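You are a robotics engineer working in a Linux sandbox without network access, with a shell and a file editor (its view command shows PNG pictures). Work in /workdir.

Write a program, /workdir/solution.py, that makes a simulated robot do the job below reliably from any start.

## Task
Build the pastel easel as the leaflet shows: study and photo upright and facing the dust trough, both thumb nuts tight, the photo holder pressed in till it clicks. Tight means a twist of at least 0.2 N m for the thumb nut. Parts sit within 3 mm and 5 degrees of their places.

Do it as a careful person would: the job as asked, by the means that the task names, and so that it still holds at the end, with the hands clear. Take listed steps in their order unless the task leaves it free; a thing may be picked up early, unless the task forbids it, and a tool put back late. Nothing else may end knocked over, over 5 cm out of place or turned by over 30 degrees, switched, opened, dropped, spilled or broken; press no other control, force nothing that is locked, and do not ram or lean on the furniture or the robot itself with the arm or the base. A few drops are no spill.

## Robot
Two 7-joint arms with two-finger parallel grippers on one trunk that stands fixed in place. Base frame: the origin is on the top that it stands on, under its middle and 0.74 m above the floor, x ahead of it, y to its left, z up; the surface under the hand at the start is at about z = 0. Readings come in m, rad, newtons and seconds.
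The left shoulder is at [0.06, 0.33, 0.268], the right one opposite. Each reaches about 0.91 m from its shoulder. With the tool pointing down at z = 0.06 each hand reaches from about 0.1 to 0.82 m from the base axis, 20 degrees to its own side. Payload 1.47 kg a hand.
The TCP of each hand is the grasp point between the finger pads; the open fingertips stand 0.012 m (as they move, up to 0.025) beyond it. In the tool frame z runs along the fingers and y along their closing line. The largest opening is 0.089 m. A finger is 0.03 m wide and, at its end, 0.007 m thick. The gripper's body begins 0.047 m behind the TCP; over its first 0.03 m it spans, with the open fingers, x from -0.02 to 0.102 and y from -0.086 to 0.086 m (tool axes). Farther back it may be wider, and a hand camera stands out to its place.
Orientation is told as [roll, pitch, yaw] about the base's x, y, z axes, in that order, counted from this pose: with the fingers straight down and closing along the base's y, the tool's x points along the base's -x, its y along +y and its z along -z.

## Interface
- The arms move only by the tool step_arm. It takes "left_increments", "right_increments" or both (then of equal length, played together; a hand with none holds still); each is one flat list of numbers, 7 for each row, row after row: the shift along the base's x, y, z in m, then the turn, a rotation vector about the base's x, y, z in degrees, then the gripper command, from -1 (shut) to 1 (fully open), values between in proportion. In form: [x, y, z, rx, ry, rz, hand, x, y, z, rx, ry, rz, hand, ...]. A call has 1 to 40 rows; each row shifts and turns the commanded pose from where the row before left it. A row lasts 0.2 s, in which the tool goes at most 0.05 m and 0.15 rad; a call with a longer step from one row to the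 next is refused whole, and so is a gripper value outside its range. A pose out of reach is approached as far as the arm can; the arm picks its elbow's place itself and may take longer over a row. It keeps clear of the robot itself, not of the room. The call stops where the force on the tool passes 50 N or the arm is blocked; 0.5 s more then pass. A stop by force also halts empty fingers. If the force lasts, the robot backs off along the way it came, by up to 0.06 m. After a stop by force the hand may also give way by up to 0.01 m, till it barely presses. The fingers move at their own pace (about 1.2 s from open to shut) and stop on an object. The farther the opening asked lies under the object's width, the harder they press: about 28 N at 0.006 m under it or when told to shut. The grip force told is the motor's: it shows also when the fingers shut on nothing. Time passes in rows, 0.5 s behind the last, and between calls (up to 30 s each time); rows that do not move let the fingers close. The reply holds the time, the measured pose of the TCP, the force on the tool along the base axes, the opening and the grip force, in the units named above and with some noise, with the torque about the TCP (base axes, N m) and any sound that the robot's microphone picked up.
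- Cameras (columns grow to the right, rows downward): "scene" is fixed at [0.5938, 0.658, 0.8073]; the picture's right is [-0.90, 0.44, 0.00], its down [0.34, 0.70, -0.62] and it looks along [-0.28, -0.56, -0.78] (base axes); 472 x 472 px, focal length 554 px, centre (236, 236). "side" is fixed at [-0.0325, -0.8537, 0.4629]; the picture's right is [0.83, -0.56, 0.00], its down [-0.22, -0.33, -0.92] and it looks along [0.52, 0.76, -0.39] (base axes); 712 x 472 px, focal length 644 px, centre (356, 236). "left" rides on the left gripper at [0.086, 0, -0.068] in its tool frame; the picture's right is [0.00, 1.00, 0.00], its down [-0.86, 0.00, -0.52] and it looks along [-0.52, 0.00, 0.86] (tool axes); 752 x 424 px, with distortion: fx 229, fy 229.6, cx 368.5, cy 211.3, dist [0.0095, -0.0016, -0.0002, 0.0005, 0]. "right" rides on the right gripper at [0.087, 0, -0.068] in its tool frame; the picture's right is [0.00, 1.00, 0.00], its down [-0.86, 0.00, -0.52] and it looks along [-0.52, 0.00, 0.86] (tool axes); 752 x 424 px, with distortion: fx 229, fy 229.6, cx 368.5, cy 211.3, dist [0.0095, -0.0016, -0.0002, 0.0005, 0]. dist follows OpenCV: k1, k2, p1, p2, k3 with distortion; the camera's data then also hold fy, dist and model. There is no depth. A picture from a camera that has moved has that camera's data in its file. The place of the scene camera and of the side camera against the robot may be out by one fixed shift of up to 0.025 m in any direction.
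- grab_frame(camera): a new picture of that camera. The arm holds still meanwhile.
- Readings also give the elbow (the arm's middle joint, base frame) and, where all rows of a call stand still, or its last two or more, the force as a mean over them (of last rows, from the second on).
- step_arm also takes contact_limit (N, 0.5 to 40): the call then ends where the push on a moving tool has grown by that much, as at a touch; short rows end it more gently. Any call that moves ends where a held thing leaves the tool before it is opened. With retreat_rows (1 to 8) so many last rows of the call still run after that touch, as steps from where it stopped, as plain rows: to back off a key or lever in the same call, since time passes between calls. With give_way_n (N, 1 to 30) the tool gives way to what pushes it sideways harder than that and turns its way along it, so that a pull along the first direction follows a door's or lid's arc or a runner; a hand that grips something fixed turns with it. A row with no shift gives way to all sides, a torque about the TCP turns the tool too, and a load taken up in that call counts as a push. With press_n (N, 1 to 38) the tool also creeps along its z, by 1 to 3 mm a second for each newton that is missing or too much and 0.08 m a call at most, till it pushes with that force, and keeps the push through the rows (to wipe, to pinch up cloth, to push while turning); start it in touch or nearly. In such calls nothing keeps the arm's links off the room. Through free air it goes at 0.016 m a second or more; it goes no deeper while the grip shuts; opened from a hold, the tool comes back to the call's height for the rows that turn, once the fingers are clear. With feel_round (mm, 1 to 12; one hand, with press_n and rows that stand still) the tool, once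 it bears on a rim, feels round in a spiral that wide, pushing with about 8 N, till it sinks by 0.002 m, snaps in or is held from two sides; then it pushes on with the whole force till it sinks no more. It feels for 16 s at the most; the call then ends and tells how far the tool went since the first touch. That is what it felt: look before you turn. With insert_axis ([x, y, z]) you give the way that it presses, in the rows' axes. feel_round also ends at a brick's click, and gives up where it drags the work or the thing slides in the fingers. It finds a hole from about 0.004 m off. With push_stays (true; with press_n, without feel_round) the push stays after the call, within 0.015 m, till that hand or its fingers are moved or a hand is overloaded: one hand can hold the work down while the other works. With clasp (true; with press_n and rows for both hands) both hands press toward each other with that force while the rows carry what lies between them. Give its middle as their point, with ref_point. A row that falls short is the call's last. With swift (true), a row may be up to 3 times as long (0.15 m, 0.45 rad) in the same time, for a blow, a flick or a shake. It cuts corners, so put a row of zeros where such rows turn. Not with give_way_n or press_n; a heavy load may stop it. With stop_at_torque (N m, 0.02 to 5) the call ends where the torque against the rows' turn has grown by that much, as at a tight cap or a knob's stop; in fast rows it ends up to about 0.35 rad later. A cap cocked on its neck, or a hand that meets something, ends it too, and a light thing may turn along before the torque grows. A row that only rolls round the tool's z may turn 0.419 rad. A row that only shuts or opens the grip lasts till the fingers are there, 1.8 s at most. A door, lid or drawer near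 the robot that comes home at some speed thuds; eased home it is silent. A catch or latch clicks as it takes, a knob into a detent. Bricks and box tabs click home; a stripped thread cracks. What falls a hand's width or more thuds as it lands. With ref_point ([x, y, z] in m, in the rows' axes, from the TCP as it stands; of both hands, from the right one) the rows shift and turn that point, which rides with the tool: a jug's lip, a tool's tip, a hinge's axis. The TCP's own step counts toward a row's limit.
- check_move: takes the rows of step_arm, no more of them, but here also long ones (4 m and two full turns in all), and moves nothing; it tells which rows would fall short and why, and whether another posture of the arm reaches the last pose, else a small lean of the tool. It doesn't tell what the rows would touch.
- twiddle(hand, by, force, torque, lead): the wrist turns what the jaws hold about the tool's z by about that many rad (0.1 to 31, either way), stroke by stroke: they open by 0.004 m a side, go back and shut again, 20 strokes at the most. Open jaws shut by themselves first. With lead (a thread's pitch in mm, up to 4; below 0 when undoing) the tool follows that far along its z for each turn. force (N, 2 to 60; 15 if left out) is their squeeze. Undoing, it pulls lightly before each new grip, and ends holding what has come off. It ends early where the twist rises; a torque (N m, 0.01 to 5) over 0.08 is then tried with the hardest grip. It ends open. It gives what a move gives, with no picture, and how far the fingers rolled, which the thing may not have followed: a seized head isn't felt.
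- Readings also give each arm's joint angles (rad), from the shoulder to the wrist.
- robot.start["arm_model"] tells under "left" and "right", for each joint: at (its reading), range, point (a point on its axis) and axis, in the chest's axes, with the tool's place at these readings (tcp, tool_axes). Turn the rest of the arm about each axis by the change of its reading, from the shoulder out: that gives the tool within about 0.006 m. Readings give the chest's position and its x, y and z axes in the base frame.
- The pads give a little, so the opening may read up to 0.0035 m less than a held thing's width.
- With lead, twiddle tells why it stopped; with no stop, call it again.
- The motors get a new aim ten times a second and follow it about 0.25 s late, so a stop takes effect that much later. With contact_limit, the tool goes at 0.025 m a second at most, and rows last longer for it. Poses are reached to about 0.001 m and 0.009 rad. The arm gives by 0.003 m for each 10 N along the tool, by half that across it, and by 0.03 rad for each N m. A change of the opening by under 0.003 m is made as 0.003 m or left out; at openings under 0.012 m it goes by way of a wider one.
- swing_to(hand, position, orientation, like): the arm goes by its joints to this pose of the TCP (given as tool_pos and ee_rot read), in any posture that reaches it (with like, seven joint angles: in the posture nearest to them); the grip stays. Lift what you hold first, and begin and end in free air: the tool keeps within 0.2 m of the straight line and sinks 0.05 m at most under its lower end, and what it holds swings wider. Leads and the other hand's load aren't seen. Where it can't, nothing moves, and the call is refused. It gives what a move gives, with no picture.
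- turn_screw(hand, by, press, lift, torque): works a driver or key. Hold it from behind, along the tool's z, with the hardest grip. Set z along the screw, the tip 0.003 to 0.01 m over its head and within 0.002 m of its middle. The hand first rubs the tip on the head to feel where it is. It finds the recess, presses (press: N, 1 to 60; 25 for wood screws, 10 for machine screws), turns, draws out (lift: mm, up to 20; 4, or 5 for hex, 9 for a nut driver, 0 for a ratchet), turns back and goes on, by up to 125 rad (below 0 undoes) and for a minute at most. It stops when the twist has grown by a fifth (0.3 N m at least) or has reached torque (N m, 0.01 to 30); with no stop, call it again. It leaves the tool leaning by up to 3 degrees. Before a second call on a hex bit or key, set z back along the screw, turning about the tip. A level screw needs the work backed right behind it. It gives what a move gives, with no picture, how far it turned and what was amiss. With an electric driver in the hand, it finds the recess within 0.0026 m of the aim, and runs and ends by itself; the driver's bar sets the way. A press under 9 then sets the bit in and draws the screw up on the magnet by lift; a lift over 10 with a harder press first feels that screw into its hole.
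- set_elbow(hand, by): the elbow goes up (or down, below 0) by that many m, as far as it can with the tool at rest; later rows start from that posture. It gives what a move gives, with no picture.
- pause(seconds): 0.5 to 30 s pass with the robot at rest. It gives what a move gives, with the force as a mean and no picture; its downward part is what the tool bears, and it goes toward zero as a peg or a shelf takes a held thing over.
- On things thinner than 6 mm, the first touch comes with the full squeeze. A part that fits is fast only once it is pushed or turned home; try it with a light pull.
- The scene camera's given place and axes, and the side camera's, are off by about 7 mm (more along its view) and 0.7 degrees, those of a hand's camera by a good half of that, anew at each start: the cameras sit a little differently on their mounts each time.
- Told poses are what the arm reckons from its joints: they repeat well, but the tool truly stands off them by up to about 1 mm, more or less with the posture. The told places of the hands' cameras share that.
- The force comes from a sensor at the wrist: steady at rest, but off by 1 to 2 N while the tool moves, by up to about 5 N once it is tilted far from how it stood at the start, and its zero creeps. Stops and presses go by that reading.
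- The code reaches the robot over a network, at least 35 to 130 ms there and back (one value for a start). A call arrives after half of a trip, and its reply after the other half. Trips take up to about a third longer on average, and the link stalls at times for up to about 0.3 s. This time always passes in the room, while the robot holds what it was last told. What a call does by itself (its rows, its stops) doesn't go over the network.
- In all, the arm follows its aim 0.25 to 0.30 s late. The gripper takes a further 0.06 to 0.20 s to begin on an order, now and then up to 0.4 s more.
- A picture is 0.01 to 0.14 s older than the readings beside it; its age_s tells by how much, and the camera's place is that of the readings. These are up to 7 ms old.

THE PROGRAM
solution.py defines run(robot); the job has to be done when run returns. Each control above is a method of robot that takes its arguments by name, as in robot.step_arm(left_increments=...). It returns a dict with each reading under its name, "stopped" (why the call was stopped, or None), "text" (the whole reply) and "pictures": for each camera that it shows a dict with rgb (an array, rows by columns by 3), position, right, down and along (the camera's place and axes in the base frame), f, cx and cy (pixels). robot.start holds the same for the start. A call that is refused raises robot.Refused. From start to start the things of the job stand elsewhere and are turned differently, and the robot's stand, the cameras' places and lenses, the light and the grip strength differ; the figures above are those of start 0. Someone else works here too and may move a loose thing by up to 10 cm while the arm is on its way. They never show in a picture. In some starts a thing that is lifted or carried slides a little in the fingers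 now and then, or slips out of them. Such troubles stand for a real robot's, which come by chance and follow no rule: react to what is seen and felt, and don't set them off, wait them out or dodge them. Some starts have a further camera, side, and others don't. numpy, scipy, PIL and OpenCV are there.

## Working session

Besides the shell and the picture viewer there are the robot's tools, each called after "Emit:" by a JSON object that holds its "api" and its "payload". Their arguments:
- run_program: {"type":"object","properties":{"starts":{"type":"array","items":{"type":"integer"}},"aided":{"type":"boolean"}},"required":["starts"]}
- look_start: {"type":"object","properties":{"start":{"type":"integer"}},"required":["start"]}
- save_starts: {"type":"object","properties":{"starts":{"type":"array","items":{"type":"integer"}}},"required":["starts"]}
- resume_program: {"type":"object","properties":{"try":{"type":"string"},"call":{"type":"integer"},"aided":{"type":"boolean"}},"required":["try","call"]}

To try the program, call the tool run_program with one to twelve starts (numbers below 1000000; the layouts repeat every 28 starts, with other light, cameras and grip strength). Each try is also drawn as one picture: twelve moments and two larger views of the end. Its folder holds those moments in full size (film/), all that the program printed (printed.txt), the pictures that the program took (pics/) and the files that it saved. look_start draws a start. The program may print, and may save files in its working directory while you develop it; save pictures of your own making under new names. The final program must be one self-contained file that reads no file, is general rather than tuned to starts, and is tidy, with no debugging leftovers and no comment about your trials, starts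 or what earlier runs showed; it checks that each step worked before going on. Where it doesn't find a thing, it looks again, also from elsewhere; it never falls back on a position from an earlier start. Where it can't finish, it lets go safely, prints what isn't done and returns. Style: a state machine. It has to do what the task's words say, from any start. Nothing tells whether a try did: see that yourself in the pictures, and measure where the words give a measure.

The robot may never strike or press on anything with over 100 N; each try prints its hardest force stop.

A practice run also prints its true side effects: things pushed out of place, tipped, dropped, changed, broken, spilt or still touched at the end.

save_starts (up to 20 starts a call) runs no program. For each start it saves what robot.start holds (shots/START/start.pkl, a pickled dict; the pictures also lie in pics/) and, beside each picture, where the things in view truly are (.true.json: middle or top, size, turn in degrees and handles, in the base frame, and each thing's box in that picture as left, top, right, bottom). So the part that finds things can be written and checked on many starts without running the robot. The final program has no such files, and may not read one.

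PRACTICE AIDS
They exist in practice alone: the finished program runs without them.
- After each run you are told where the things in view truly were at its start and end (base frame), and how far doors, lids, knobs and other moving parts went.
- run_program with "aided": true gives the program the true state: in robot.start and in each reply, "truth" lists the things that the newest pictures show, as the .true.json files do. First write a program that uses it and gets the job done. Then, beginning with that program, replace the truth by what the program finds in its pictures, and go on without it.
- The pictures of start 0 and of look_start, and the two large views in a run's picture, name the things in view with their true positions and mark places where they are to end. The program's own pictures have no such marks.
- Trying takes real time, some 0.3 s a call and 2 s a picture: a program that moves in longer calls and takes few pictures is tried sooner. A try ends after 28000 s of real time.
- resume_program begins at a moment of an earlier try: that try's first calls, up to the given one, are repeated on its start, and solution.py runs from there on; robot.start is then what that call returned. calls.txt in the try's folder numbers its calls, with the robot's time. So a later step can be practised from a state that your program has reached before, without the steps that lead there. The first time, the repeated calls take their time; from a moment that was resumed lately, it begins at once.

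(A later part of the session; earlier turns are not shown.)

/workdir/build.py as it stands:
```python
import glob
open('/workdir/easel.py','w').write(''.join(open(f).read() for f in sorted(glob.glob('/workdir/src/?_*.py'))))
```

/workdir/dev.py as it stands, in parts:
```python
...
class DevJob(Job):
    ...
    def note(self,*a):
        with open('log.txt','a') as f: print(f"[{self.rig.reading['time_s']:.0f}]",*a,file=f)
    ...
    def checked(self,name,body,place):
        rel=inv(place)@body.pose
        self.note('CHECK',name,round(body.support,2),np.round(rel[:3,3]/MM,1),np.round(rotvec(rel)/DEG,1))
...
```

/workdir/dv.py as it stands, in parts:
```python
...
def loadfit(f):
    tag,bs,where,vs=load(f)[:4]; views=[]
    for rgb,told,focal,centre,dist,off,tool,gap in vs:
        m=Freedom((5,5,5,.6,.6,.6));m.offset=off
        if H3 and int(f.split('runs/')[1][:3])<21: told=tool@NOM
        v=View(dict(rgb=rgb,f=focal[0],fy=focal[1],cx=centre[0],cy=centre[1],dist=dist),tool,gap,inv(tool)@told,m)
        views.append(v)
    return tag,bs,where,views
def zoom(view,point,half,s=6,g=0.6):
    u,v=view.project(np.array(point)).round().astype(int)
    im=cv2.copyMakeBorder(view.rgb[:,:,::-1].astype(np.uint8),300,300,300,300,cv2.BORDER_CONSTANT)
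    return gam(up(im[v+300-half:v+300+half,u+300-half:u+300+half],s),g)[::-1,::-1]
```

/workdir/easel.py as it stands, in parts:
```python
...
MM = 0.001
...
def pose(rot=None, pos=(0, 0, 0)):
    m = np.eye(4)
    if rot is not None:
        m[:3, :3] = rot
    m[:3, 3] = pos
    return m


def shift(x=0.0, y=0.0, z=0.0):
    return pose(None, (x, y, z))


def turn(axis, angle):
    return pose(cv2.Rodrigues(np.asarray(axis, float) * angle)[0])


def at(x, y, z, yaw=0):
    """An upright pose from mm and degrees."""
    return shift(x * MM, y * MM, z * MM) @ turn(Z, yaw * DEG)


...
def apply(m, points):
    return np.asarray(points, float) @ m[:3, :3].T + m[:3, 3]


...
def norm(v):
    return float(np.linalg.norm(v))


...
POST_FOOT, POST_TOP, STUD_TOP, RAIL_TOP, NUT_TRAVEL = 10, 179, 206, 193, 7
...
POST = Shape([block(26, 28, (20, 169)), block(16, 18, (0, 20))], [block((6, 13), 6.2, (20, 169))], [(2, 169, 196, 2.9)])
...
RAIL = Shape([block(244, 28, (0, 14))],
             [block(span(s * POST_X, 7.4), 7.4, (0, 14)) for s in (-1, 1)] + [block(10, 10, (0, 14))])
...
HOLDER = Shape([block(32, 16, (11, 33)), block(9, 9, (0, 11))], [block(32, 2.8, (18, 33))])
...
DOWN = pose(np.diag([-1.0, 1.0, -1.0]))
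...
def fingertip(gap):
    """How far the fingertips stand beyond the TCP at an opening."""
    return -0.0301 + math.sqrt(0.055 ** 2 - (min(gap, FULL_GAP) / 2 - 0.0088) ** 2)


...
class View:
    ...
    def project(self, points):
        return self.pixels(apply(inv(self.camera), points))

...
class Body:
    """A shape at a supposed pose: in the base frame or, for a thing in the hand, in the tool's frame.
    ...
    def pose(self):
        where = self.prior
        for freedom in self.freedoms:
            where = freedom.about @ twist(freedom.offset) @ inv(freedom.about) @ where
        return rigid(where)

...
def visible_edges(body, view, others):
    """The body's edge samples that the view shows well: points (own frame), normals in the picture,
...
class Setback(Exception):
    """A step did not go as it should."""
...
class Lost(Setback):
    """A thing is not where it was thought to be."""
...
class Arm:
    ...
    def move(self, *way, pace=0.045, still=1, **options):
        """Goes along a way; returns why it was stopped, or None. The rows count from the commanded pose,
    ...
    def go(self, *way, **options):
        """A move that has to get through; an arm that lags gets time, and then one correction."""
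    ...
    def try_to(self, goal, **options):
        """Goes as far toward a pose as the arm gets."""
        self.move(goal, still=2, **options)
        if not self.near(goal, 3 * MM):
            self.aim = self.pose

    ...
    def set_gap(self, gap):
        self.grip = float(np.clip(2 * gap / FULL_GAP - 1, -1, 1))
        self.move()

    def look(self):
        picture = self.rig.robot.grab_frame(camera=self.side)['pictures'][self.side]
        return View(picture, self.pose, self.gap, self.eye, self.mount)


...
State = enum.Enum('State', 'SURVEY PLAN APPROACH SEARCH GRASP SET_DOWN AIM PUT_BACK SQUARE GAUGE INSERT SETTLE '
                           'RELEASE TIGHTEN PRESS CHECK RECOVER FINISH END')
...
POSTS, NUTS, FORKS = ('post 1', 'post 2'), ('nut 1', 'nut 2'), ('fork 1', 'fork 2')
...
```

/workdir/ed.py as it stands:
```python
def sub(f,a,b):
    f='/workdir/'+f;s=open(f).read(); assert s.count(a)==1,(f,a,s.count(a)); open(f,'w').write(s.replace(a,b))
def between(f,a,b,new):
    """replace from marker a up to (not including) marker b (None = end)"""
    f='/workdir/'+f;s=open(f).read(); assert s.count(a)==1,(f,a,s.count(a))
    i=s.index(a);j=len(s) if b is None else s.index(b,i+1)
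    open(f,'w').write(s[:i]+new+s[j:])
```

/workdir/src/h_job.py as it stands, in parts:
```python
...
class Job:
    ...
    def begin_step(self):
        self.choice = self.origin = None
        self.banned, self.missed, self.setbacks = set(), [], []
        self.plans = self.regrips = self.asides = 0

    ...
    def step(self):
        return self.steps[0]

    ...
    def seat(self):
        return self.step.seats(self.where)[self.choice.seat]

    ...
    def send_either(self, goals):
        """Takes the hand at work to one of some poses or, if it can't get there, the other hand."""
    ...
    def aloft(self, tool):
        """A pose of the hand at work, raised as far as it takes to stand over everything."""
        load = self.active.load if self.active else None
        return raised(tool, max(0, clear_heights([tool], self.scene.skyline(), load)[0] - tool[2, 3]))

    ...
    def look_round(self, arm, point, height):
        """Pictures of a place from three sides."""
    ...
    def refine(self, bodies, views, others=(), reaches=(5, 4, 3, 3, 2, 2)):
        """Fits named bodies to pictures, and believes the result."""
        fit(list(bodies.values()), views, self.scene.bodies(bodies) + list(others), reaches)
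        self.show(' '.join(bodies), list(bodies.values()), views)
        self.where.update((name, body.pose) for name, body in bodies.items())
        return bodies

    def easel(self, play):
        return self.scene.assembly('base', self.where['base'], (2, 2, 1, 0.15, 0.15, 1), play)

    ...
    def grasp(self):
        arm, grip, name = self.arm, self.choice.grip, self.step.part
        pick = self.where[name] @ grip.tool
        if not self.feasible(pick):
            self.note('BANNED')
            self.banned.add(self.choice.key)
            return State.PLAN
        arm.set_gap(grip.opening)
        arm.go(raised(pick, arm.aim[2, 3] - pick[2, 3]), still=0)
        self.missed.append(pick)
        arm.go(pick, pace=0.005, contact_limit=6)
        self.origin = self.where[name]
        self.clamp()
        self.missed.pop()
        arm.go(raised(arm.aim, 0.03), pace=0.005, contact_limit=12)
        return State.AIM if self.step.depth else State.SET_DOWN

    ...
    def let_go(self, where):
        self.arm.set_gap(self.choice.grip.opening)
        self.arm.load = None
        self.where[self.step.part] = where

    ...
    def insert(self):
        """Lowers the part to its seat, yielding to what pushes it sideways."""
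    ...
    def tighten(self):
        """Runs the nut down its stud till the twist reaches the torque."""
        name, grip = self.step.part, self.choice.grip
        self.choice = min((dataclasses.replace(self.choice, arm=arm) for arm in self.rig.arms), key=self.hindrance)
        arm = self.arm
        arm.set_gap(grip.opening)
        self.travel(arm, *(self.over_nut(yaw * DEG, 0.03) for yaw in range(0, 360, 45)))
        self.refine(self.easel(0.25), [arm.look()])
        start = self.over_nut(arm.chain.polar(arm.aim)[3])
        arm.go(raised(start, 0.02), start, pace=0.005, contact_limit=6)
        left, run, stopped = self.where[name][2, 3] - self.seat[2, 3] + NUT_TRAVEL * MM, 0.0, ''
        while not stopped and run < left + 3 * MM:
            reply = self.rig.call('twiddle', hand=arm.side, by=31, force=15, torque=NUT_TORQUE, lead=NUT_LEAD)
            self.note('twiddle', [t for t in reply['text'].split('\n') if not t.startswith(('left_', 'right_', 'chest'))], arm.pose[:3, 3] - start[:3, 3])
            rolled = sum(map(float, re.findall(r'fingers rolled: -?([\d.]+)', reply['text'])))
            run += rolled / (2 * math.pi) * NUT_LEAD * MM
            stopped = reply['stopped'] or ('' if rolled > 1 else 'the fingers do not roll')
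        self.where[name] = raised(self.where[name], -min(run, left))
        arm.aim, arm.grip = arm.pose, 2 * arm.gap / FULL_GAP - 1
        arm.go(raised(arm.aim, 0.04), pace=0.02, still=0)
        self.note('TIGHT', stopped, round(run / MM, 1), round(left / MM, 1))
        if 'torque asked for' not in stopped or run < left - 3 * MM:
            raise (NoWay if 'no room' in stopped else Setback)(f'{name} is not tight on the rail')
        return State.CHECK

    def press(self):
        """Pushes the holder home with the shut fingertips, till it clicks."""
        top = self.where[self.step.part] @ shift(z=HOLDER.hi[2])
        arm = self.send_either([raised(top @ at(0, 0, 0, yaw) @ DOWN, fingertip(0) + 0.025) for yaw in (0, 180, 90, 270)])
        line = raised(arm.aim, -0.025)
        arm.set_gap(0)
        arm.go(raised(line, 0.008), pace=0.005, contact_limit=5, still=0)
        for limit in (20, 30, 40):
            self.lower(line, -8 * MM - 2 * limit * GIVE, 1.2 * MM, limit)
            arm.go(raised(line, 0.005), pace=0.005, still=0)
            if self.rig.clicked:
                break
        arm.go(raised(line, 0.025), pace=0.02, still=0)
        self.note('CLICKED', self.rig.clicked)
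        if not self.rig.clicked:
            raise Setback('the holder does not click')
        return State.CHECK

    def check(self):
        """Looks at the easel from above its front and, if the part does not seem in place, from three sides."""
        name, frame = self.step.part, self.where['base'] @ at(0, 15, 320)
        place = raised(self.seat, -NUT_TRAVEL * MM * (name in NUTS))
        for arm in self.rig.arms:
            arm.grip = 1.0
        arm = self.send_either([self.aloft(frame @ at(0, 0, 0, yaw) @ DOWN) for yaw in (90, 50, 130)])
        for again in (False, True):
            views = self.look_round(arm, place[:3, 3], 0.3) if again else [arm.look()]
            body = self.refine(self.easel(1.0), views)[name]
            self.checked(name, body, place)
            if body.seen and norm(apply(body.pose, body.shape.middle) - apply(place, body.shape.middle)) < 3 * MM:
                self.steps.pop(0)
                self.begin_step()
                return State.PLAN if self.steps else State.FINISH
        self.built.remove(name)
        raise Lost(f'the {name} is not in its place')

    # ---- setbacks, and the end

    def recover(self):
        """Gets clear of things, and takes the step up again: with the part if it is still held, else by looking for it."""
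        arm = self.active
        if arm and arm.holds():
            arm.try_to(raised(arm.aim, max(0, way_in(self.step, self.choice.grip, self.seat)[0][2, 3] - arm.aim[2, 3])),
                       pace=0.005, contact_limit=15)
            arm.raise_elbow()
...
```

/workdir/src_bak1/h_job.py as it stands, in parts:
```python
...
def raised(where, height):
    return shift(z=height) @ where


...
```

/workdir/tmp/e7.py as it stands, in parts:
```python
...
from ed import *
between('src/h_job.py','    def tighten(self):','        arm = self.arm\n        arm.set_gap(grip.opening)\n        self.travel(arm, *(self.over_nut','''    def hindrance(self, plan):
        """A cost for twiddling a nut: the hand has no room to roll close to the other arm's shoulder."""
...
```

```bash
cd /workdir && cat > tmp/e10.py <<'EOF'
import sys; sys.path.insert(0,'/workdir')
from ed import *
between('src/h_job.py','    def press(self):','    def check(self):','''    def press(self):
        """Pushes the holder home with the shut fingertips, till it clicks. The push has to be straight, so each
        step makes up for how the arm bends sideways under it; a hard push also goes round a little."""
        top = self.where[self.step.part] @ shift(z=HOLDER.hi[2])
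        arm = self.send_either([raised(top @ at(0, 0, 0, yaw) @ DOWN, fingertip(0) + 0.025) for yaw in (90, 270)])
        home = raised(arm.aim, -0.025)
        arm.set_gap(0)
        arm.go(raised(home, 0.012), pace=0.005, contact_limit=5, still=2)
        free, aim = arm.force, arm.aim
        for k in range(40):
            push, off = (arm.force - free)[2], arm.pose[:3, 3] - home[:3, 3]
            self.note('   press', np.round(off / MM, 1), np.round(arm.force - free, 1))
            if self.rig.clicked or off[2] < -5 * MM:
                break
            wiggle = turn(Z, k)[:3, 0] * 1.2 * MM * (push > 33)
            aim = shift(*wiggle - off * [1, 1, 0]) @ raised(aim, -min(2, (42 - push) / 4) * MM)
            if arm.move(aim, still=2):
                break
        arm.go(raised(home, 0.025), pace=0.01, still=0)
        self.note('CLICKED', self.rig.clicked)
        if not self.rig.clicked:
            raise self.missing() if off[2] < -5 * MM else Setback('the holder does not click')
        return State.CHECK

    def missing(self):
        self.built.remove(self.step.part)
        return Lost(f'the {self.step.part} is not in its place')

''')
between('src/h_job.py','    def check(self):','    # ---- setbacks, and the end','''    def check(self):
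        """Looks at the easel from above its front and, if the part does not seem in place, from three sides.
        A nut that has run down tight or a holder that has clicked is in place, and must not be pulled at."""
        name, frame = self.step.part, self.where['base'] @ at(0, 15, 320)
        for arm in self.rig.arms:
            arm.grip = 1.0
        arm = self.send_either([self.aloft(frame @ at(0, 0, 0, yaw) @ DOWN) for yaw in (90, 50, 130)])
        for again in (False, True):
            views = self.look_round(arm, self.seat[:3, 3], 0.3) if again else [arm.look()]
            body = self.refine(self.easel(1.0), views)[name]
            self.checked(name, body, raised(self.seat, -NUT_TRAVEL * MM * (name in NUTS)))
            off = norm(apply(body.pose, body.shape.middle) - apply(self.seat, body.shape.middle))
            if self.step.then is not State.CHECK or (body.seen and off < 3.5 * MM):
                self.steps.pop(0)
                self.begin_step()
                return State.PLAN if self.steps else State.FINISH
        raise self.missing()

''')
sub('src/h_job.py','''        self.refine(self.easel(0.25), [arm.look()])
        start =''','''        if self.refine(self.easel(0.25), [arm.look()])[name].gone and self.refine(self.easel(1.0), [arm.look()])[name].gone:
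            raise self.missing()
        start =''')
sub('src/h_job.py','''        self.missed.pop()
        arm.go(raised(arm.aim, 0.03), pace=0.005, contact_limit=12)
''','''        if arm.move(raised(arm.aim, 0.03), pace=0.005, contact_limit=12):
            arm.try_to(pick, pace=0.005, contact_limit=20)
            self.let_go(self.origin)
            raise Setback(f'the {name} does not lift')
        self.missed.pop()
''')
EOF
python tmp/e10.py; python build.py; grep -h -A9 "== TIGHTEN" runs/022_start*/log.txt | grep "nut" | grep sup | awk '{print $4}' | sort -n | head -5 | tr '\n' ' '; awk '/== PLAN nut 2/{p=1} /== TIGHTEN nut 2/{p=0} p' runs/022_start1/log.txt | grep -v "^       [a-mo-qs-z]\|fit " | cut -c1-170 | head -75
```

```text
0.00 0.00 0.00 0.00 0.00 [670] == PLAN nut 2 call 295
[670] plan nut 2 1.09 left 6 14
[670] == APPROACH nut 2 call 295
       nut 2   sup 0.80 n 106 [0.72 0.87] off [-0.5  0.5  0.2 -0.1 -0.4  0.1] err [ 0.7 -0.8  0.2] yaw 0.0 tilt 0.4/0
[678] == GRASP nut 2 call 301
[685] shut 0.0269 [ 0.2 -0.3 -0.3] 28.1
[687] == AIM nut 2 call 307
[694]    slide [-1.6  0.8  3.5] gain 0.01 of 0.63 
      *nut 2   sup 0.77 n  51  off [-0.7  0.  -0.2  0.   0.1 -0. ] err [-1.3  0.2 -0.3] yaw 0.7 tilt 0.2/0
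       rail    sup 0.80 n  97  off [-0.   0.2 -0.  -0.   0.   0.2] err [-1.1 -0.2  0.7] yaw 0.0 tilt 0.5/0 
       nut 1   sup 0.67 n  54  off [ 0.1  0.1  0.  -0.   0.   0. ] err [-1.2  0.6  0.7] yaw 16.9 tilt 0.2/0
[697]    slide [-0.8  0.   3.5] gain 0.01 of 0.64 
      *nut 2   sup 0.78 n  51  off [-0.6  0.1 -0.  -0.   0.1 -0. ] err [-1.8  0.3  0.1] yaw 0.2 tilt 0.2/0
       rail    sup 0.86 n  96  off [-0.2  0.   0.   0.   0.   0.1] err [-1.4 -0.2  0.4] yaw 0.0 tilt 0.4/0 
       nut 1   sup 0.00 n   0  off [0. 0. 0. 0. 0. 0.] err [-1.3  0.8  0.3] yaw 16.8 tilt 0.3/0
[697] == INSERT nut 2 call 313
[699]    aim 0.0 0.0 [0.5 0.1 9. ] [-0.1 -0.2 -0.2] [ 0.1 -0.6 -0.7] [0.07 0.   0.  ] 0.0269
[700]    touch [ 0.3 -0.1  5.8] [ 0.  -0.2 -0.3] [ 0.  -0.4  0. ] [0.06 0.06 0.  ] 0.0269
[703]    aim -1.3 0.0 [0.3 0.9 9. ] [-0.1 -0.2 -0.2] [ 0.6 -0.5 -0.9] [0.06 0.08 0.  ] 0.0269
[705]    touch [-0.1  0.8  5.5] [ 0.  -0.2 -0.2] [ 0.  -0.2  0.2] [0.03 0.04 0.  ] 0.0269
[707]    aim 1.3 0.0 [ 0.9 -0.9  8.8] [-0.1 -0.2 -0.2] [ 0.4 -0.3 -0.7] [0.04 0.05 0.  ] 0.0269
[709]    touch [ 0.5 -1.2  5.5] [ 0.  -0.2 -0.3] [ 0.2 -0.5  0.3] [0.07 0.08 0.  ] 0.0269
[711]    aim -0.7 1.1 [1.6 0.1 8.9] [-0.1 -0.2 -0.2] [ 0.5 -0.1 -1. ] [0.01 0.06 0.  ] 0.0269
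[713]    touch [1.2 0.7 5.7] [ 0.  -0.2 -0.3] [ 0.  -0.6  0. ] [0.05 0.04 0.  ] 0.0269
[715]    aim -0.7 -1.1 [-0.7  1.1  9.2] [-0.1 -0.2 -0.2] [ 0.2 -0.1 -0.9] [0.01 0.03 0.  ] 0.0269
[717]    touch [-1.1  0.9  5.4] [-0.1 -0.2 -0.2] [-0.1 -0.2  0.2] [0.03 0.02 0.  ] 0.0269
[719]    aim 0.6 1.1 [ 0.9 -0.5  8.9] [-0.1  0.3  0.2] [ 0.5 -0.4 -0.9] [0.05 0.06 0.  ] 0.0269
[721]    touch [ 0.6 -1.1  5.1] [-0.1  0.3  0.2] [0.1 0.  0.2] [0.   0.06 0.  ] 0.0269
[724]    aim 0.6 -1.1 [-1.4 -0.5  8.9] [-0.1  0.3  0.2] [ 0.2 -0.1 -0.8] [0.01 0.03 0.  ] 0.0269
[725]    touch [-1.7 -0.7  5.2] [-0.1  0.3  0.2] [-0.1 -0.3  0. ] [0.06 0.03 0.  ] 0.0269
[726] SETBACK INSERT the nut 2 does not go in
[726] == RECOVER nut 2 call 334
[729] == GAUGE nut 2 call 335
[738]    touch [-7.   0.4  5.4] [-0.1 -0.2 -0.2] [ 0.  -0.2  0.3] [0.07 0.04 0.  ] 0.0269
[740]    gauged -0.1 [-0.8 -0.8  6. ]
[740] == AIM nut 2 call 340
[743]    slide [-0.8  0.8  0. ] gain 0.00 of 0.64 
      *nut 2   sup 0.69 n  51  off [ 0.1  0.1 -0.  -0.  -0.1  0. ] err [ 0.2 -0.   0.6] yaw 0.6 tilt 0.2/5
       rail    sup 0.81 n  86  off [ 0.  -0.3 -0.   0.   0.  -0.4] err [-0.9  0.7  0.6] yaw 0.3 tilt 0.9/0 
       nut 1   sup 0.70 n  54  off [ 0.  -0.1  0.   0.   0.   0. ] err [-0.8  0.3  0.8] yaw 16.4 tilt 0.2/0
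[746]    slide [-0.8  0.8  0. ] gain 0.00 of 0.64 
      *nut 2   sup 0.70 n  51  off [ 0.2  0.1 -0.  -0.  -0.1  0. ] err [-0.5  0.4  0.8] yaw 0.7 tilt 0.3/5
       rail    sup 0.80 n 108  off [-0.1  0.  -0.  -0.  -0.  -0.1] err [-1.   0.5  0.9] yaw 0.3 tilt 0.9/0 
       nut 1   sup 0.77 n  16  off [ 0.1 -0.1  0.1  0.   0.  -0. ] err [-0.8 -0.1  1.5] yaw 16.6 tilt 0.3/0
[746] == INSERT nut 2 call 346
[748]    aim 0.0 0.0 [0.4 0.1 9.7] [0.2 0.1 0.2] [ 0.2 -0.1 -0.5] [ 0.    0.02 -0.01] 0.0269
[749]    touch [0.3 0.1 6.5] [0.2 0.1 0.2] [-0.3 -0.1  0.4] [0.03 0.   0.  ] 0.0269
[752]    aim -2.1 1.2 [0.9 1.9 9.4] [0.2 0.1 0.2] [ 0.2  0.  -0.8] [-0.01  0.03 -0.01] 0.0269
[753]    touch [0.9 1.6 6.7] [0.2 0.1 0.2] [0.  0.  0.1] [ 0.03  0.04 -0.01] 0.0269
[755]    aim -2.1 -1.2 [-1.   2.5  8.6] [0.2 0.1 0.2] [ 0.3 -0.1 -0.6] [0.01 0.04 0.  ] 0.0269
[757]    touch [-1.1  2.1  6.7] [0.2 0.1 0.2] [0.2 0.1 0.4] [0.01 0.06 0.  ] 0.0269
[759]    aim -0.0 2.4 [ 2.5 -0.1  9.2] [ 0.2  0.1 -0.3] [ 0.5 -0.4 -0.6] [0.04 0.07 0.  ] 0.0269
[761]    touch [ 2.3 -0.6  6.5] [ 0.2  0.1 -0.3] [0.1 0.2 0.3] [ 0.01  0.05 -0.01] 0.0269
[763]    aim -0.0 -2.4 [-2.1  0.   8.7] [ 0.2  0.1 -0.3] [ 0.4 -0.2 -0.7] [0.03 0.06 0.  ] 0.0269
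[765]    touch [-2.  -0.   6.4] [ 0.2  0.1 -0.3] [ 0.1 -0.1  0.1] [0.04 0.03 0.  ] 0.0269
[767]    aim 2.1 1.2 [ 1.6 -2.3  9.2] [ 0.2  0.1 -0.3] [ 0.3 -0.3 -0.6] [ 0.02  0.04 -0.01] 0.0269
[769]    touch [ 1.7 -2.3  6.2] [ 0.2  0.1 -0.3] [ 0.3 -0.2  0.6] [ 0.05  0.06 -0.01] 0.0269
[771]    aim 2.1 -1.2 [-1.4 -2.1  9. ] [ 0.2  0.1 -0.3] [ 0.2 -0.1 -0.6] [0.   0.02 0.  ] 0.0269
[773]    touch [-1.3 -1.9  6.5] [ 0.2  0.1 -0.3] [-0.1  0.2  0.4] [-0.01  0.02  0.  ] 0.0269
[774] SETBACK INSERT the nut 2 does not go in
[774] == RECOVER nut 2 call 367
[777] == GAUGE nut 2 call 368
[786]    free [-7.3 -0.3  1.5] [0.1 0.1 0.2] [ 0.7 -0.4  0. ] [0.02 0.1  0.  ] 0.0269
[787]    gauged -3.9 [ 1.6 -1.6  0. ]
[787] == AIM nut 2 call 373
[791]    slide [-1.6  1.6  0. ] gain 0.00 of 0.65 
      *nut 2   sup 0.70 n  51  off [-0.1  0.2  0.2 -0.  -0.   0. ] err [1.2 0.1 2. ] yaw 0.5 tilt 0.4/5
       rail    sup 0.82 n  87  off [-0.1 -0.  -0.   0.  -0.  -0. ] err [-0.5  0.   0.7] yaw 0.2 tilt 0.8/0 
       nut 1   sup 0.73 n  55  off [ 0.  -0.1  0.   0.   0.   0. ] err [-0.8  0.5  1.2] yaw 16.5 tilt 0.2/0
[794]    slide [-1.6  1.6  0. ] gain 0.00 of 0.64 
      *nut 2   sup 0.71 n  51  off [ 0.1  0.1  0.1 -0.  -0.   0. ] err [ 1.4 -0.   2.3] yaw 0.5 tilt 0.4/5
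       rail    sup 0.83 n 106  off [-0.1  0.  -0.  -0.   0.  -0. ] err [-0.7  0.1  0.6] yaw 0.3 tilt 0.8/0 
       nut 1   sup 0.89 n  12  off [ 0. -0.  0.  0.  0. -0.] err [-0.9  0.4  1.3] yaw 16.6 tilt 0.2/0
[794] == INSERT nut 2 call 379
[795]    aim 0.0 0.0 [-0.2 -0.1  8.7] [-0.3 -0.3 -0.2] [ 0.2 -0.1 -0.5] [ 0.01  0.03 -0.01] 0.0269
```

```bash
cd /workdir && cat feelstat.py; python feelstat.py 020 021 022 | cut -c1-900
```

```text
import sys,glob,re,collections
import numpy as np
D=collections.defaultdict(list)
for r in sys.argv[1:]:
  for f in sorted(glob.glob(f'runs/{r}_start*/log.txt')):
    L=open(f).read()
    for m in re.finditer(r'== INSERT (\w+)( \d)? call \d+\n(.*?)\[\d+\] == (\w+)',L,re.S):
        aims=re.findall(r'aim (\S+) (\S+) ',m[3]);ok=m[4]!='RECOVER'
        last=re.findall(r'(?:touch|free) \[(.*?)\]',m[3])
        D[m[1]].append((len(aims),ok,aims[-1] if aims else None,last[-1].split() if last else None,f.split('/')[1][4:].replace('start','')))
for k,v in D.items():
    print(k,'n',len(v),'first try',sum(a==1 and ok for a,ok,*_ in v),'failed',[x[4] for x in v if not x[1]],'others',[(x[0],','.join(x[2])) for x in v if x[1] and x[0]>1])
    e=np.array([x[3] for x in v if x[1]],float);print('     final rel mean',e.mean(0).round(1),'sd',e.std(0).round(1))
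post n 73 first try 61 failed ['3'] others [(2, '-1.3,0.0'), (2, '-1.3,0.0'), (4, '-0.7,1.1'), (5, '-0.7,-1.1'), (3, '1.3,0.0'), (2, '-1.3,0.0'), (5, '-0.7,-1.1'), (3, '1.3,0.0'), (2, '-1.3,0.0'), (2, '-1.3,0.0'), (3, '1.3,0.0')]
     final rel mean [ 0.1 -0.   1.2] sd [0.5 0.3 0.9]
ledge n 39 first try 34 failed ['12', '12', '5'] others [(2, '-2.8,0.0'), (2, '-1.3,0.0')]
     final rel mean [-0.1 -0.   0.5] sd [0.7 0.4 1.1]
study n 37 first try 34 failed ['13'] others [(3, '1.3,0.0'), (3, '1.3,0.0')]
     final rel mean [-0.1  0.   0.7] sd [0.7 0.4 0.9]
rail n 35 first try 22 failed [] others [(5, '-0.7,-1.1'), (4, '-0.7,1.1'), (2, '-1.3,0.0'), (5, '-0.7,-1.1'), (5, '-0.7,-1.1'), (5, '-0.7,-1.1'), (4, '-0.7,1.1'), (2, '-1.3,0.0'), (5, '-0.7,-1.1'), (4, '-0.7,1.1'), (2, '-1.3,0.0'), (2, '-1.3,0.0'), (2, '-1.3,0.0')]
     final rel mean [0.2 0.1 1.5] sd [0.6 0.7 0.5]
nut n 75 first try 63 failed ['17', '1', '1', '1', '3'] others [(2, '-1.3,0.0'), (6, '2.1,1.2'), (2, '-1.3,0.0'), (3, '1.3,0.0'), (2, '-1.3,0.0'), (7, '2.1,-1.2'), (2, '-2.1,1.2')]
     final rel mean [ 0.1  0.1 -0. ] sd [0.4 0.6 0.5]
holder n 25 first try 22 failed [] others [(2, '-1.3,0.0'), (5, '-0.7,-1.1'), (4, '-0.7,1.1')]
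     final rel mean [ 0.2 -0.1  6.3] sd [0.6 1.  0.8]
photo n 22 first try 22 failed [] others []
     final rel mean [-0.1  0.1  1. ] sd [0.4 0.5 1.3]
trough n 27 first try 16 failed ['24', '8', '8', '8', '8'] others [(2, '-1.3,0.0'), (4, '-0.0,2.4'), (3, '1.3,0.0'), (3, '1.3,0.0'), (3, '1.3,0.0'), (4, '-0.7,1.1')]
     final rel mean [-0.1  0.1 -0.7] sd [0.6 0.6 0.7]
fork n 45 first try 26 failed ['16', '27', '27'] others [(6, '0.6,1.1'), (2, '-1.3,0.0'), (3, '1.3,0.0'), (6, '0.6,1.1'), (3, '1.3,0.0'), (3, '-2.1,-1.2'), (3, '1.3,0.0'), (3, '1.3,0.0'), (3, '1.3,0.0'), (2, '-2.8,0.0'), (2, '-1.3,0.0'), (3, '1.3,0.0'), (2, '-1.3,0.0'), (2, '-1.3,0.0'), (2, '-1.3,0.0'), (4, '-0.7,1.1')]
     final rel mean [-0.1 -0.2  0.6] sd [0.4 0.7 1.2]
stick n 21 first try 21 failed [] others []
     final rel mean [-0.   0.   0.2] sd [0.5 0.3 0.8]
```

```bash
cd /workdir && grep -n "fit " runs/022_start1/log.txt | awk -F'[][]' '$2>=694 && $2<=746' | head; python showfit.py 022:1:54; cat showfit.py
```

```text
280:[694]   fit 50 
282:[694]   fit 51 
291:[697]   fit 52 
293:[697]   fit 53 
323:[743]   fit 54 
325:[743]   fit 55 
334:[746]   fit 56 
336:[746]   fit 57 
import sys
from dv import *
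ims=[]
for a in sys.argv[1:]:
    r,s,n=a.split(':')
    tag,bs,where,views=loadfit(f'runs/{r}_start{s}/fits/{int(n):03d}.pkl')
    for v in views:
        bodies=[Body(SHAPES[t],b[1],held=b[2]) for t,b in zip(tag,bs)]
        ims.append(draw(v,bodies,s=3 if len(bs)==1 else 1,crop=40 if len(bs)==1 else None))
sheet(ims,min(len(ims),2))
```

```bash
cd /workdir && cat > tmp/p3.py <<'EOF'
import sys; sys.path.insert(0,'/workdir')
from dev import *
from dv import loadfit,load,zoom
ims=[]
for a in sys.argv[1:]:
    r,s,n=a.split(':');f=f'runs/{r}_start{s}/fits/{int(n):03d}.pkl';tag,bs,where,views=loadfit(f)
    v=views[0];W={t:b[1] for t,b in zip(tag,bs)}
    p=min((W['post 1'],W['post 2']),key=lambda p:norm(p[:2,3]-v.tool[:2,3]));top=apply(p,np.array([0,0,196*MM]))
    u=v.project(top).round().astype(int);h=36;S=7
    im=zoom(v,top,h,S,0.7)[::-1,::-1].copy()
    for b in (Body(POST,p),Body(RAIL,W['rail'])):
        pts,_,_=visible_edges(b,v,[]);
        for q in v.project(apply(b.pose,pts)): cv2.circle(im,tuple(((q-u+h+.5)*S).astype(int)),2,(0,255,0),-1)
    ims.append(im[::-1,::-1])
cv2.imwrite('tmp/a.png',np.vstack([np.hstack(ims[:3]),np.hstack(ims[3:6])]))
EOF
for s in 3; do awk '/== AIM nut 2/{p=1} /== TIGHTEN nut 2/{p=0} p' runs/022_start$s/log.txt | grep "fit \|==\|gauged\|slide" | cut -c1-60 | tr '\n' ';'; done; python tmp/p3.py 022:1:51 022:1:53 022:1:57 022:1:61 022:1:65 022:1:46
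```

```text
[761] == AIM nut 2 call 359;[768]    slide [-1.6  0.8  3.5] gain 0.01 of 0.53 ;[768]   fit 56 ;[768]   fit 57 ;[771]    slide [-1.6  0.8  3.5] gain 0.00 of 0.53 ;[771]   fit 58 ;[771]   fit 59 ;[771] == INSERT nut 2 call 365;[800] == RECOVER nut 2 call 386;[803] == GAUGE nut 2 call 387;[814]    gauged -0.7 [ 0.  -0.8  2.5];[814] == AIM nut 2 call 392;[817]    slide [-2.4  1.6  1. ] gain 0.00 of 0.58 ;[817]   fit 60 ;[817]   fit 61 ;[820]    slide [-2.4  1.6  1. ] gain 0.00 of 0.56 ;[820]   fit 62 ;[820]   fit 63 ;[820] == INSERT nut 2 call 398;[848] == RELEASE nut 2 call 419;
```

View /workdir/tmp/a.png

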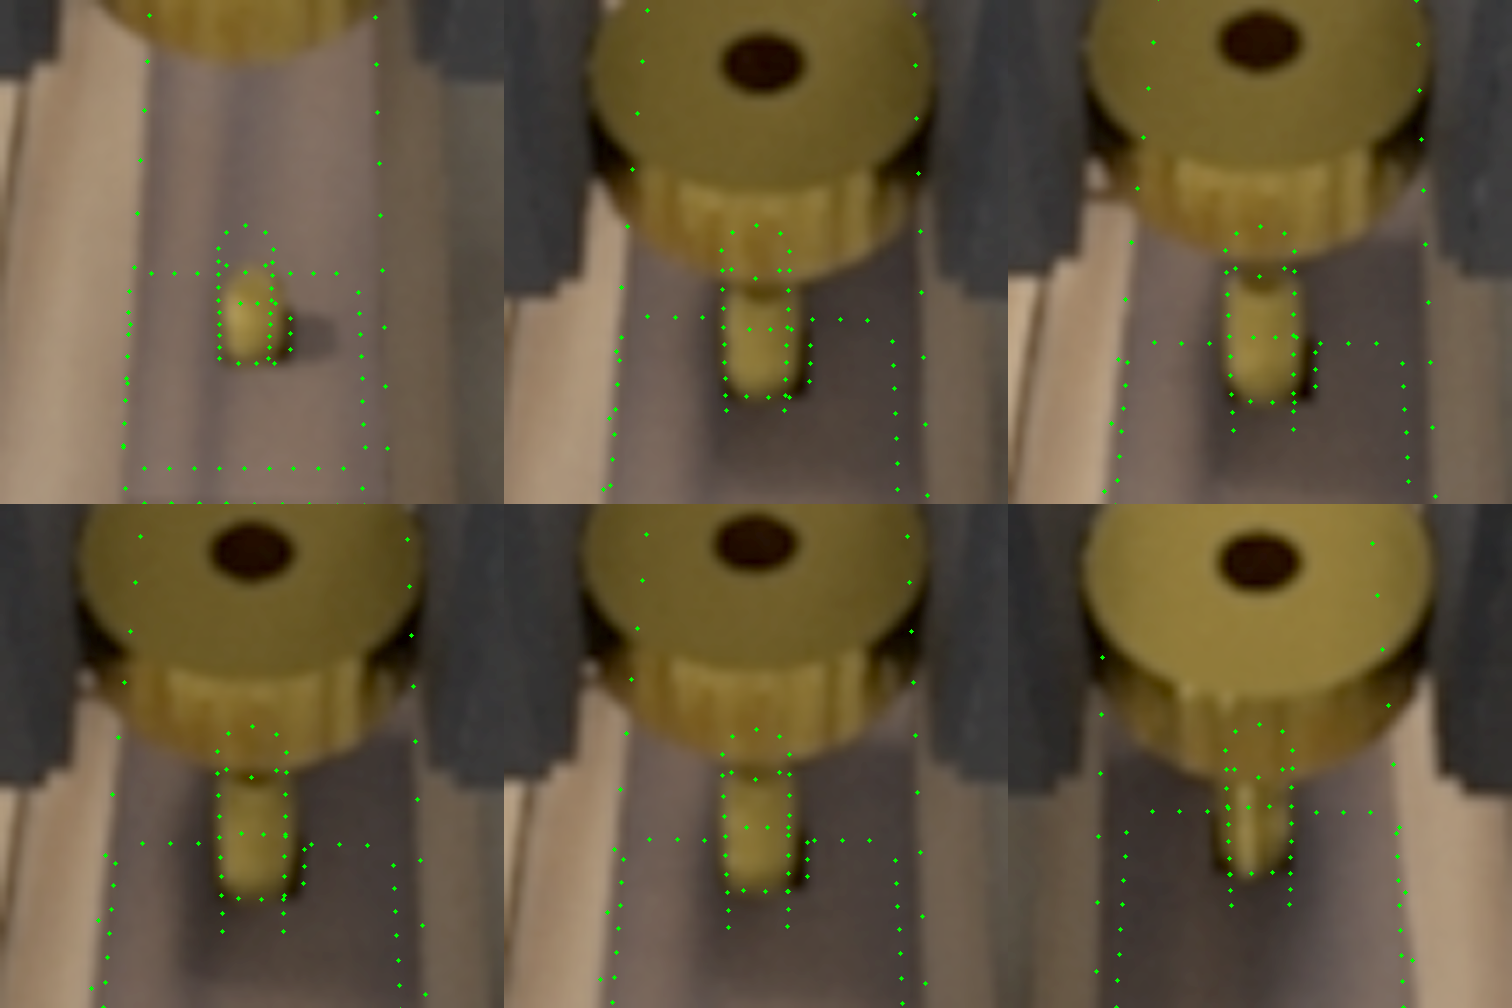

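```bash
cd /workdir && for f in runs/022_start1 runs/022_start3 runs/021_start17 runs/020_start17; do echo -- $f; awk '/== PLAN nut/{p=1} /== PLAN holder/{p=0} p' $f/log.txt | grep "plan nut\|gauged\|SETBACK\|aim\|touch\|free\|\*nut" | awk '/aim/{a=$3" "$4;next} /touch|free/{sub(/^\[[0-9]*\] */,"");split($0,b,"]");printf "(%s %s]) ",a,b[1];next} /\*nut/{n=$0;next} {print "\n" substr(n,28,90); print}' | tr -s ' ' | cut -c1-420; echo; done
```

```text
-- runs/022_start1


[449] plan nut 1 1.1 left 12 4
(0.0 0.0 free [ 0.5 0.4 -0.5]) (0.0 0.0 touch [ 0.1 0.4 -0.4]) 
50 off [-0.6 0.2 -0.3 -0. 0. 0. ] err [-1.3 -0.2 0.2] yaw -0.5 tilt 0.3/0
[670] plan nut 2 1.09 left 6 14
(0.0 0.0 touch [ 0.3 -0.1 5.8]) (-1.3 0.0 touch [-0.1 0.8 5.5]) (1.3 0.0 touch [ 0.5 -1.2 5.5]) (-0.7 1.1 touch [1.2 0.7 5.7]) (-0.7 -1.1 touch [-1.1 0.9 5.4]) (0.6 1.1 touch [ 0.6 -1.1 5.1]) (0.6 -1.1 touch [-1.7 -0.7 5.2]) 
51 off [-0.6 0.1 -0. -0. 0.1 -0. ] err [-1.8 0.3 0.1] yaw 0.2 tilt 0.2/0
[726] SETBACK INSERT the nut 2 does not go in
(0.6 -1.1 touch [-7. 0.4 5.4]) 
51 off [-0.6 0.1 -0. -0. 0.1 -0. ] err [-1.8 0.3 0.1] yaw 0.2 tilt 0.2/0
[740] gauged -0.1 [-0.8 -0.8 6. ]
(0.0 0.0 touch [0.3 0.1 6.5]) (-2.1 1.2 touch [0.9 1.6 6.7]) (-2.1 -1.2 touch [-1.1 2.1 6.7]) (-0.0 2.4 touch [ 2.3 -0.6 6.5]) (-0.0 -2.4 touch [-2. -0. 6.4]) (2.1 1.2 touch [ 1.7 -2.3 6.2]) (2.1 -1.2 touch [-1.3 -1.9 6.5]) 
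51 off [ 0.2 0.1 -0. -0. -0.1 0. ] err [-0.5 0.4 0.8] yaw 0.7 tilt 0.3/5
[774] SETBACK INSERT the nut 2 does not go in
(2.1 -1.2 free [-7.3 -0.3 1.5]) 
51 off [ 0.2 0.1 -0. -0. -0.1 0. ] err [-0.5 0.4 0.8] yaw 0.7 tilt 0.3/5
[787] gauged -3.9 [ 1.6 -1.6 0. ]
(0.0 0.0 touch [-0.4 -0.4 8.3]) (-2.8 0.0 touch [-0.1 2.7 8.1]) (-1.4 2.4 touch [2.2 0.9 8.4]) (-1.4 -2.4 touch [-2.1 0.9 8. ]) (2.8 0.0 touch [-0.2 -3.2 7.9]) (1.4 2.4 touch [ 2.7 -1.6 8. ]) (1.4 -2.4 touch [-2.6 -2. 8.1]) 
51 off [ 0.1 0.1 0.1 -0. -0. 0. ] err [ 1.4 -0. 2.3] yaw 0.5 tilt 0.4/5
[819] SETBACK INSERT the nut 2 does not go in
(1.4 -2.4 touch [-7.1 -0.2 8. ]) 
51 off [ 0.1 0.1 0.1 -0. -0. 0. ] err [ 1.4 -0. 2.3] yaw 0.5 tilt 0.4/5
[832] gauged 2.8 [-2.4 2.4 -0.5]
(0.0 0.0 free [ 0.2 -0.3 -0.3]) (0.0 0.0 touch [-0. -0.6 -0.3]) 

-- runs/022_start3


[523] plan nut 1 1.16 left 0 0
(0.0 0.0 free [-0.5 0. -0.5]) (0.0 0.0 touch [-0.3 -0.3 -0.6]) 
50 off [-0.4 0.2 -0. 0. 0.1 0. ] err [-0.4 -0.8 0.4] yaw 0.1 tilt 0.2/0
[743] plan nut 2 1.08 left 9 13
(0.0 0.0 touch [-0.3 -0.2 5. ]) (-1.3 0.0 touch [-0.9 1. 5. ]) (1.3 0.0 touch [ 1.6 -1.2 4.8]) (-0.7 1.1 touch [0. 0.7 4.9]) (-0.7 -1.1 touch [-0.9 -0.7 5. ]) (0.6 1.1 touch [1.6 0. 4.9]) (0.6 -1.1 touch [-0.2 -1.4 4.8]) 
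39 off [-0.8 0. -0.2 0. 0.1 -0. ] err [-1. -0.2 -0.3] yaw 0.4 tilt 0.1/1
[800] SETBACK INSERT the nut 2 does not go in
(0.6 -1.1 touch [-5.7 -4.4 4.9]) 
39 off [-0.8 0. -0.2 0. 0.1 -0. ] err [-1. -0.2 -0.3] yaw 0.4 tilt 0.1/1
[814] gauged -0.7 [ 0. -0.8 2.5]
(0.0 0.0 touch [ 0.5 -0.1 6.3]) (-2.1 1.2 touch [-0.1 1.7 6.3]) (-2.1 -1.2 touch [-1.9 0.6 6.5]) (-0.0 2.4 touch [2. 1.3 6.3]) (-0.0 -2.4 touch [-1.9 -2. 6.3]) (2.1 1.2 touch [ 2.3 -0.7 6.3]) (2.1 -1.2 free [ 0.8 -2.3 0. ]) (2.1 -1.2 touch [ 1. -2.5 0. ]) 

-- runs/021_start17


[444] plan nut 1 2.17 left 0 0
(0.0 0.0 free [-0.2 -0. 0.2]) (0.0 0.0 touch [ 0. 0.3 -0.8]) 
52 off [-0.4 0.1 0.1 0. 0.1 -0. ] err [-1.2 0.3 -0.1] yaw 0.3 tilt 0.4/0
[650] plan nut 2 1.7 left 15 15
(0.0 0.0 touch [-0.3 -0.1 0.3]) (0.0 0.0 touch [-0.2 -0.1 0.3]) 

-- runs/020_start17


[435] plan nut 1 2.51 left 0 0
(0.0 0.0 free [ 0.2 0.2 -0.2]) (0.0 0.0 touch [ 0. 0.3 -0.2]) 
53 off [-0.6 -0. 0. -0. 0.1 -0. ] err [-1.3 0.2 -0.4] yaw 0.4 tilt 0.1/1
[643] plan nut 2 1.71 left 15 15
(0.0 0.0 touch [ 0.3 -0.1 6.5]) (-1.3 0.0 touch [-0.7 -1.3 6.6]) (1.3 0.0 touch [1. 0.4 6.4]) (-0.7 1.1 touch [-1.3 0.2 6.3]) (-0.7 -1.1 touch [ 0.7 -1.2 6.3]) (0.6 1.1 touch [-0.4 0.7 6.4]) (0.6 -1.1 touch [ 1.5 -0.6 6.5]) 
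46 off [-0.7 0.3 -0.1 -0. 0.1 -0. ] err [-0.8 0.4 -0.2] yaw 0.0 tilt 0.2/1
[692] SETBACK INSERT the nut 2 does not go in
(0.6 -1.1 touch [ 5. -6.2 6.3]) 
46 off [-0.7 0.3 -0.1 -0. 0.1 -0. ] err [-0.8 0.4 -0.2] yaw 0.0 tilt 0.2/1
[705] gauged 0.8 [-1.6 0.8 2. ]
(0.0 0.0 touch [0.3 0.4 5.8]) (-2.1 1.2 touch [-1.6 -1. 5.5]) (-2.1 -1.2 touch [-0.2 -2.2 5.8]) (-0.0 2.4 touch [-1.3 1.3 5.6]) (-0.0 -2.4 touch [ 2.3 -1.9 5.8]) (2.1 1.2 free [1. 2.7 0.3]) (2.1 1.2 touch [ 0.7 3. -0.7]) 
```

```bash
cd /workdir && grep -A10 "fit 52" runs/022_start1/log.txt | cut -c1-130; grep -A10 "fit 58" runs/022_start3/log.txt | cut -c1-130; grep -A8 "fit 48\|fit 47" runs/022_start1/log.txt | grep -v "fit\|twid"| cut -c1-130 | head -20; python tmp/p3.py 022:3:57 022:3:59 022:3:50 022:1:44 022:0:43 022:0:51
```

```text
[697]   fit 52 
      *nut 2   sup 0.78 n  51  off [-0.6  0.1 -0.  -0.   0.1 -0. ] err [-1.8  0.3  0.1] yaw 0.2 tilt 0.2/0
[697]   fit 53 
       base    sup 0.72 n 156  off [-0.  -0.3 -0.2 -0.1 -0.1 -0.1] err [-0.6  0.6  0.5] yaw -0.1 tilt 0.2/0 
       post 1  sup 0.00 n   0  off [0. 0. 0. 0. 0. 0.] err [-0.4  0.5  0.3] yaw 0.2 tilt 0.1/0 
       post 2  sup 0.76 n  43  off [-0.   0.   0.   0.1 -0.1 -0.2] err [-2.9  0.1  0.6] yaw 1.8 tilt 1.1/1 
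       ledge   sup 0.00 n   0  off [0. 0. 0. 0. 0. 0.] err [-2.5 -0.8  0.5] yaw -0.1 tilt 0.3/0 
       study   sup 0.00 n   0  off [0. 0. 0. 0. 0. 0.] err [-2.2 -1.1  0.6] yaw -0.9 tilt 0.2/0 
       rail    sup 0.86 n  96  off [-0.2  0.   0.   0.   0.   0.1] err [-1.4 -0.2  0.4] yaw 0.0 tilt 0.4/0 
       nut 1   sup 0.00 n   0  off [0. 0. 0. 0. 0. 0.] err [-1.3  0.8  0.3] yaw 16.8 tilt 0.3/0
[697] == INSERT nut 2 call 313
[771]   fit 58 
      *nut 2   sup 0.78 n  39  off [-0.8  0.  -0.2  0.   0.1 -0. ] err [-1.  -0.2 -0.3] yaw 0.4 tilt 0.1/1
[771]   fit 59 
       base    sup 0.69 n 164  off [ 0.1 -0.1 -0.1 -0.   0.1  0.1] err [ 0.3 -0.6  0.9] yaw 0.1 tilt 0.3/0 
       post 1  sup 0.00 n   0  off [0. 0. 0. 0. 0. 0.] err [ 0.7 -2.3  0.7] yaw 2.8 tilt 0.9/0 
       post 2  sup 0.81 n  45  off [-0.  -0.  -0.   0.1 -0.   0.1] err [-2.7  0.4  1.2] yaw -0.5 tilt 1.4/1 
       ledge   sup 0.00 n   0  off [0. 0. 0. 0. 0. 0.] err [-1.5 -1.4  0.9] yaw 0.1 tilt 0.4/0 
       study   sup 0.00 n   0  off [0. 0. 0. 0. 0. 0.] err [-1.8 -1.   1. ] yaw 0.2 tilt 0.3/0 
       rail    sup 0.76 n 107  off [-0.1 -0.  -0.  -0.  -0.   0. ] err [-1.  -0.3  0.8] yaw 0.2 tilt 0.3/0 
       nut 1   sup 0.92 n  16  off [-0.1 -0.   0.   0.  -0.  -0. ] err [-0.2 -1.1  0.7] yaw 16.4 tilt 0.3/0
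[771] == INSERT nut 2 call 365
       base    sup 0.76 n 172  off [-0.3  0.   0.2  0.1 -0.1 -0. ] err [ 0.7 -0.5  0.3] yaw -0.3 tilt 0.4/0 
       post 1  sup 0.96 n  20  off [-0. -0. -0. -0.  0.  0.] err [ 0.2 -0.3  0.4] yaw -2.4 tilt 0.3/0 
       post 2  sup 0.00 n   0  off [0. 0. 0. 0. 0. 0.] err [0.6 0.3 0.4] yaw 3.3 tilt 0.2/0 
       ledge   sup 0.00 n   0  off [0. 0. 0. 0. 0. 0.] err [1.  0.3 0.5] yaw -0.9 tilt 0.4/0 
       study   sup 0.00 n   0  off [0. 0. 0. 0. 0. 0.] err [1.3 0.5 0.4] yaw -0.1 tilt 0.4/0 
       rail    sup 0.77 n  81  off [ 0.1 -0.3  0.   0.   0.   0.2] err [-0.3 -0.2 -0.1] yaw 0.1 tilt 0.3/0 
       nut 1   sup 0.81 n  51  off [ 0.2 -0.2 -0.   0.   0.  -0. ] err [0.1 0.  0.4] yaw -0.4 tilt 0.1/0
--
       base    sup 0.88 n 149  off [-0.1  0.2 -0.2 -0.1 -0.   0.1] err [-0.3 -1.   0.1] yaw -0.2 tilt 0.3/0 
       post 1  sup 0.75 n  44  off [ 0.1  0.1  0.  -0.1  0.   0.4] err [-0.5 -0.6  0.1] yaw 0.1 tilt 0.2/0 
       post 2  sup 0.77 n  75  off [ 0.1  0.  -0.   0.4  0.9 -1.3] err [ 2.1 -1.9  0.2] yaw 2.0 tilt 1.0/1 
       ledge   sup 0.77 n  38  off [-0.2 -0.3 -0.   0.2 -0.   0.6] err [ 2.  -1.3  0.2] yaw -0.3 tilt 0.5/0 
       study   sup 0.00 n   0  off [0. 0. 0. 0. 0. 0.] err [ 2.2 -0.7  0.2] yaw -1.0 tilt 0.3/0 
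       rail    sup 0.55 n 150  off [0.3 0.8 0.4 0.3 0.  0.5] err [ 1.  -0.3  0.1] yaw -0.4 tilt 0.6/0 
       nut 1   sup 0.71 n  51  off [ 0.5 -0.5 -0.   0.1 -0.  -0. ] err [-0.  -1.2  0. ] yaw 16.7 tilt 0.1/0
[670] CHECK nut 1 0.71 [ 1.  -0.8  0.6] [0.1 0.1 0.1]Traceback (most recent call last):
  File "/workdir/tmp/p3.py", line 8, in <module>
    p=min((W['post 1'],W['post 2']),key=lambda p:norm(p[:2,3]-v.tool[:2,3]));top=apply(p,np.array([0,0,196*MM]))
           ~^^^^^^^^^^
KeyError: 'post 1'
```

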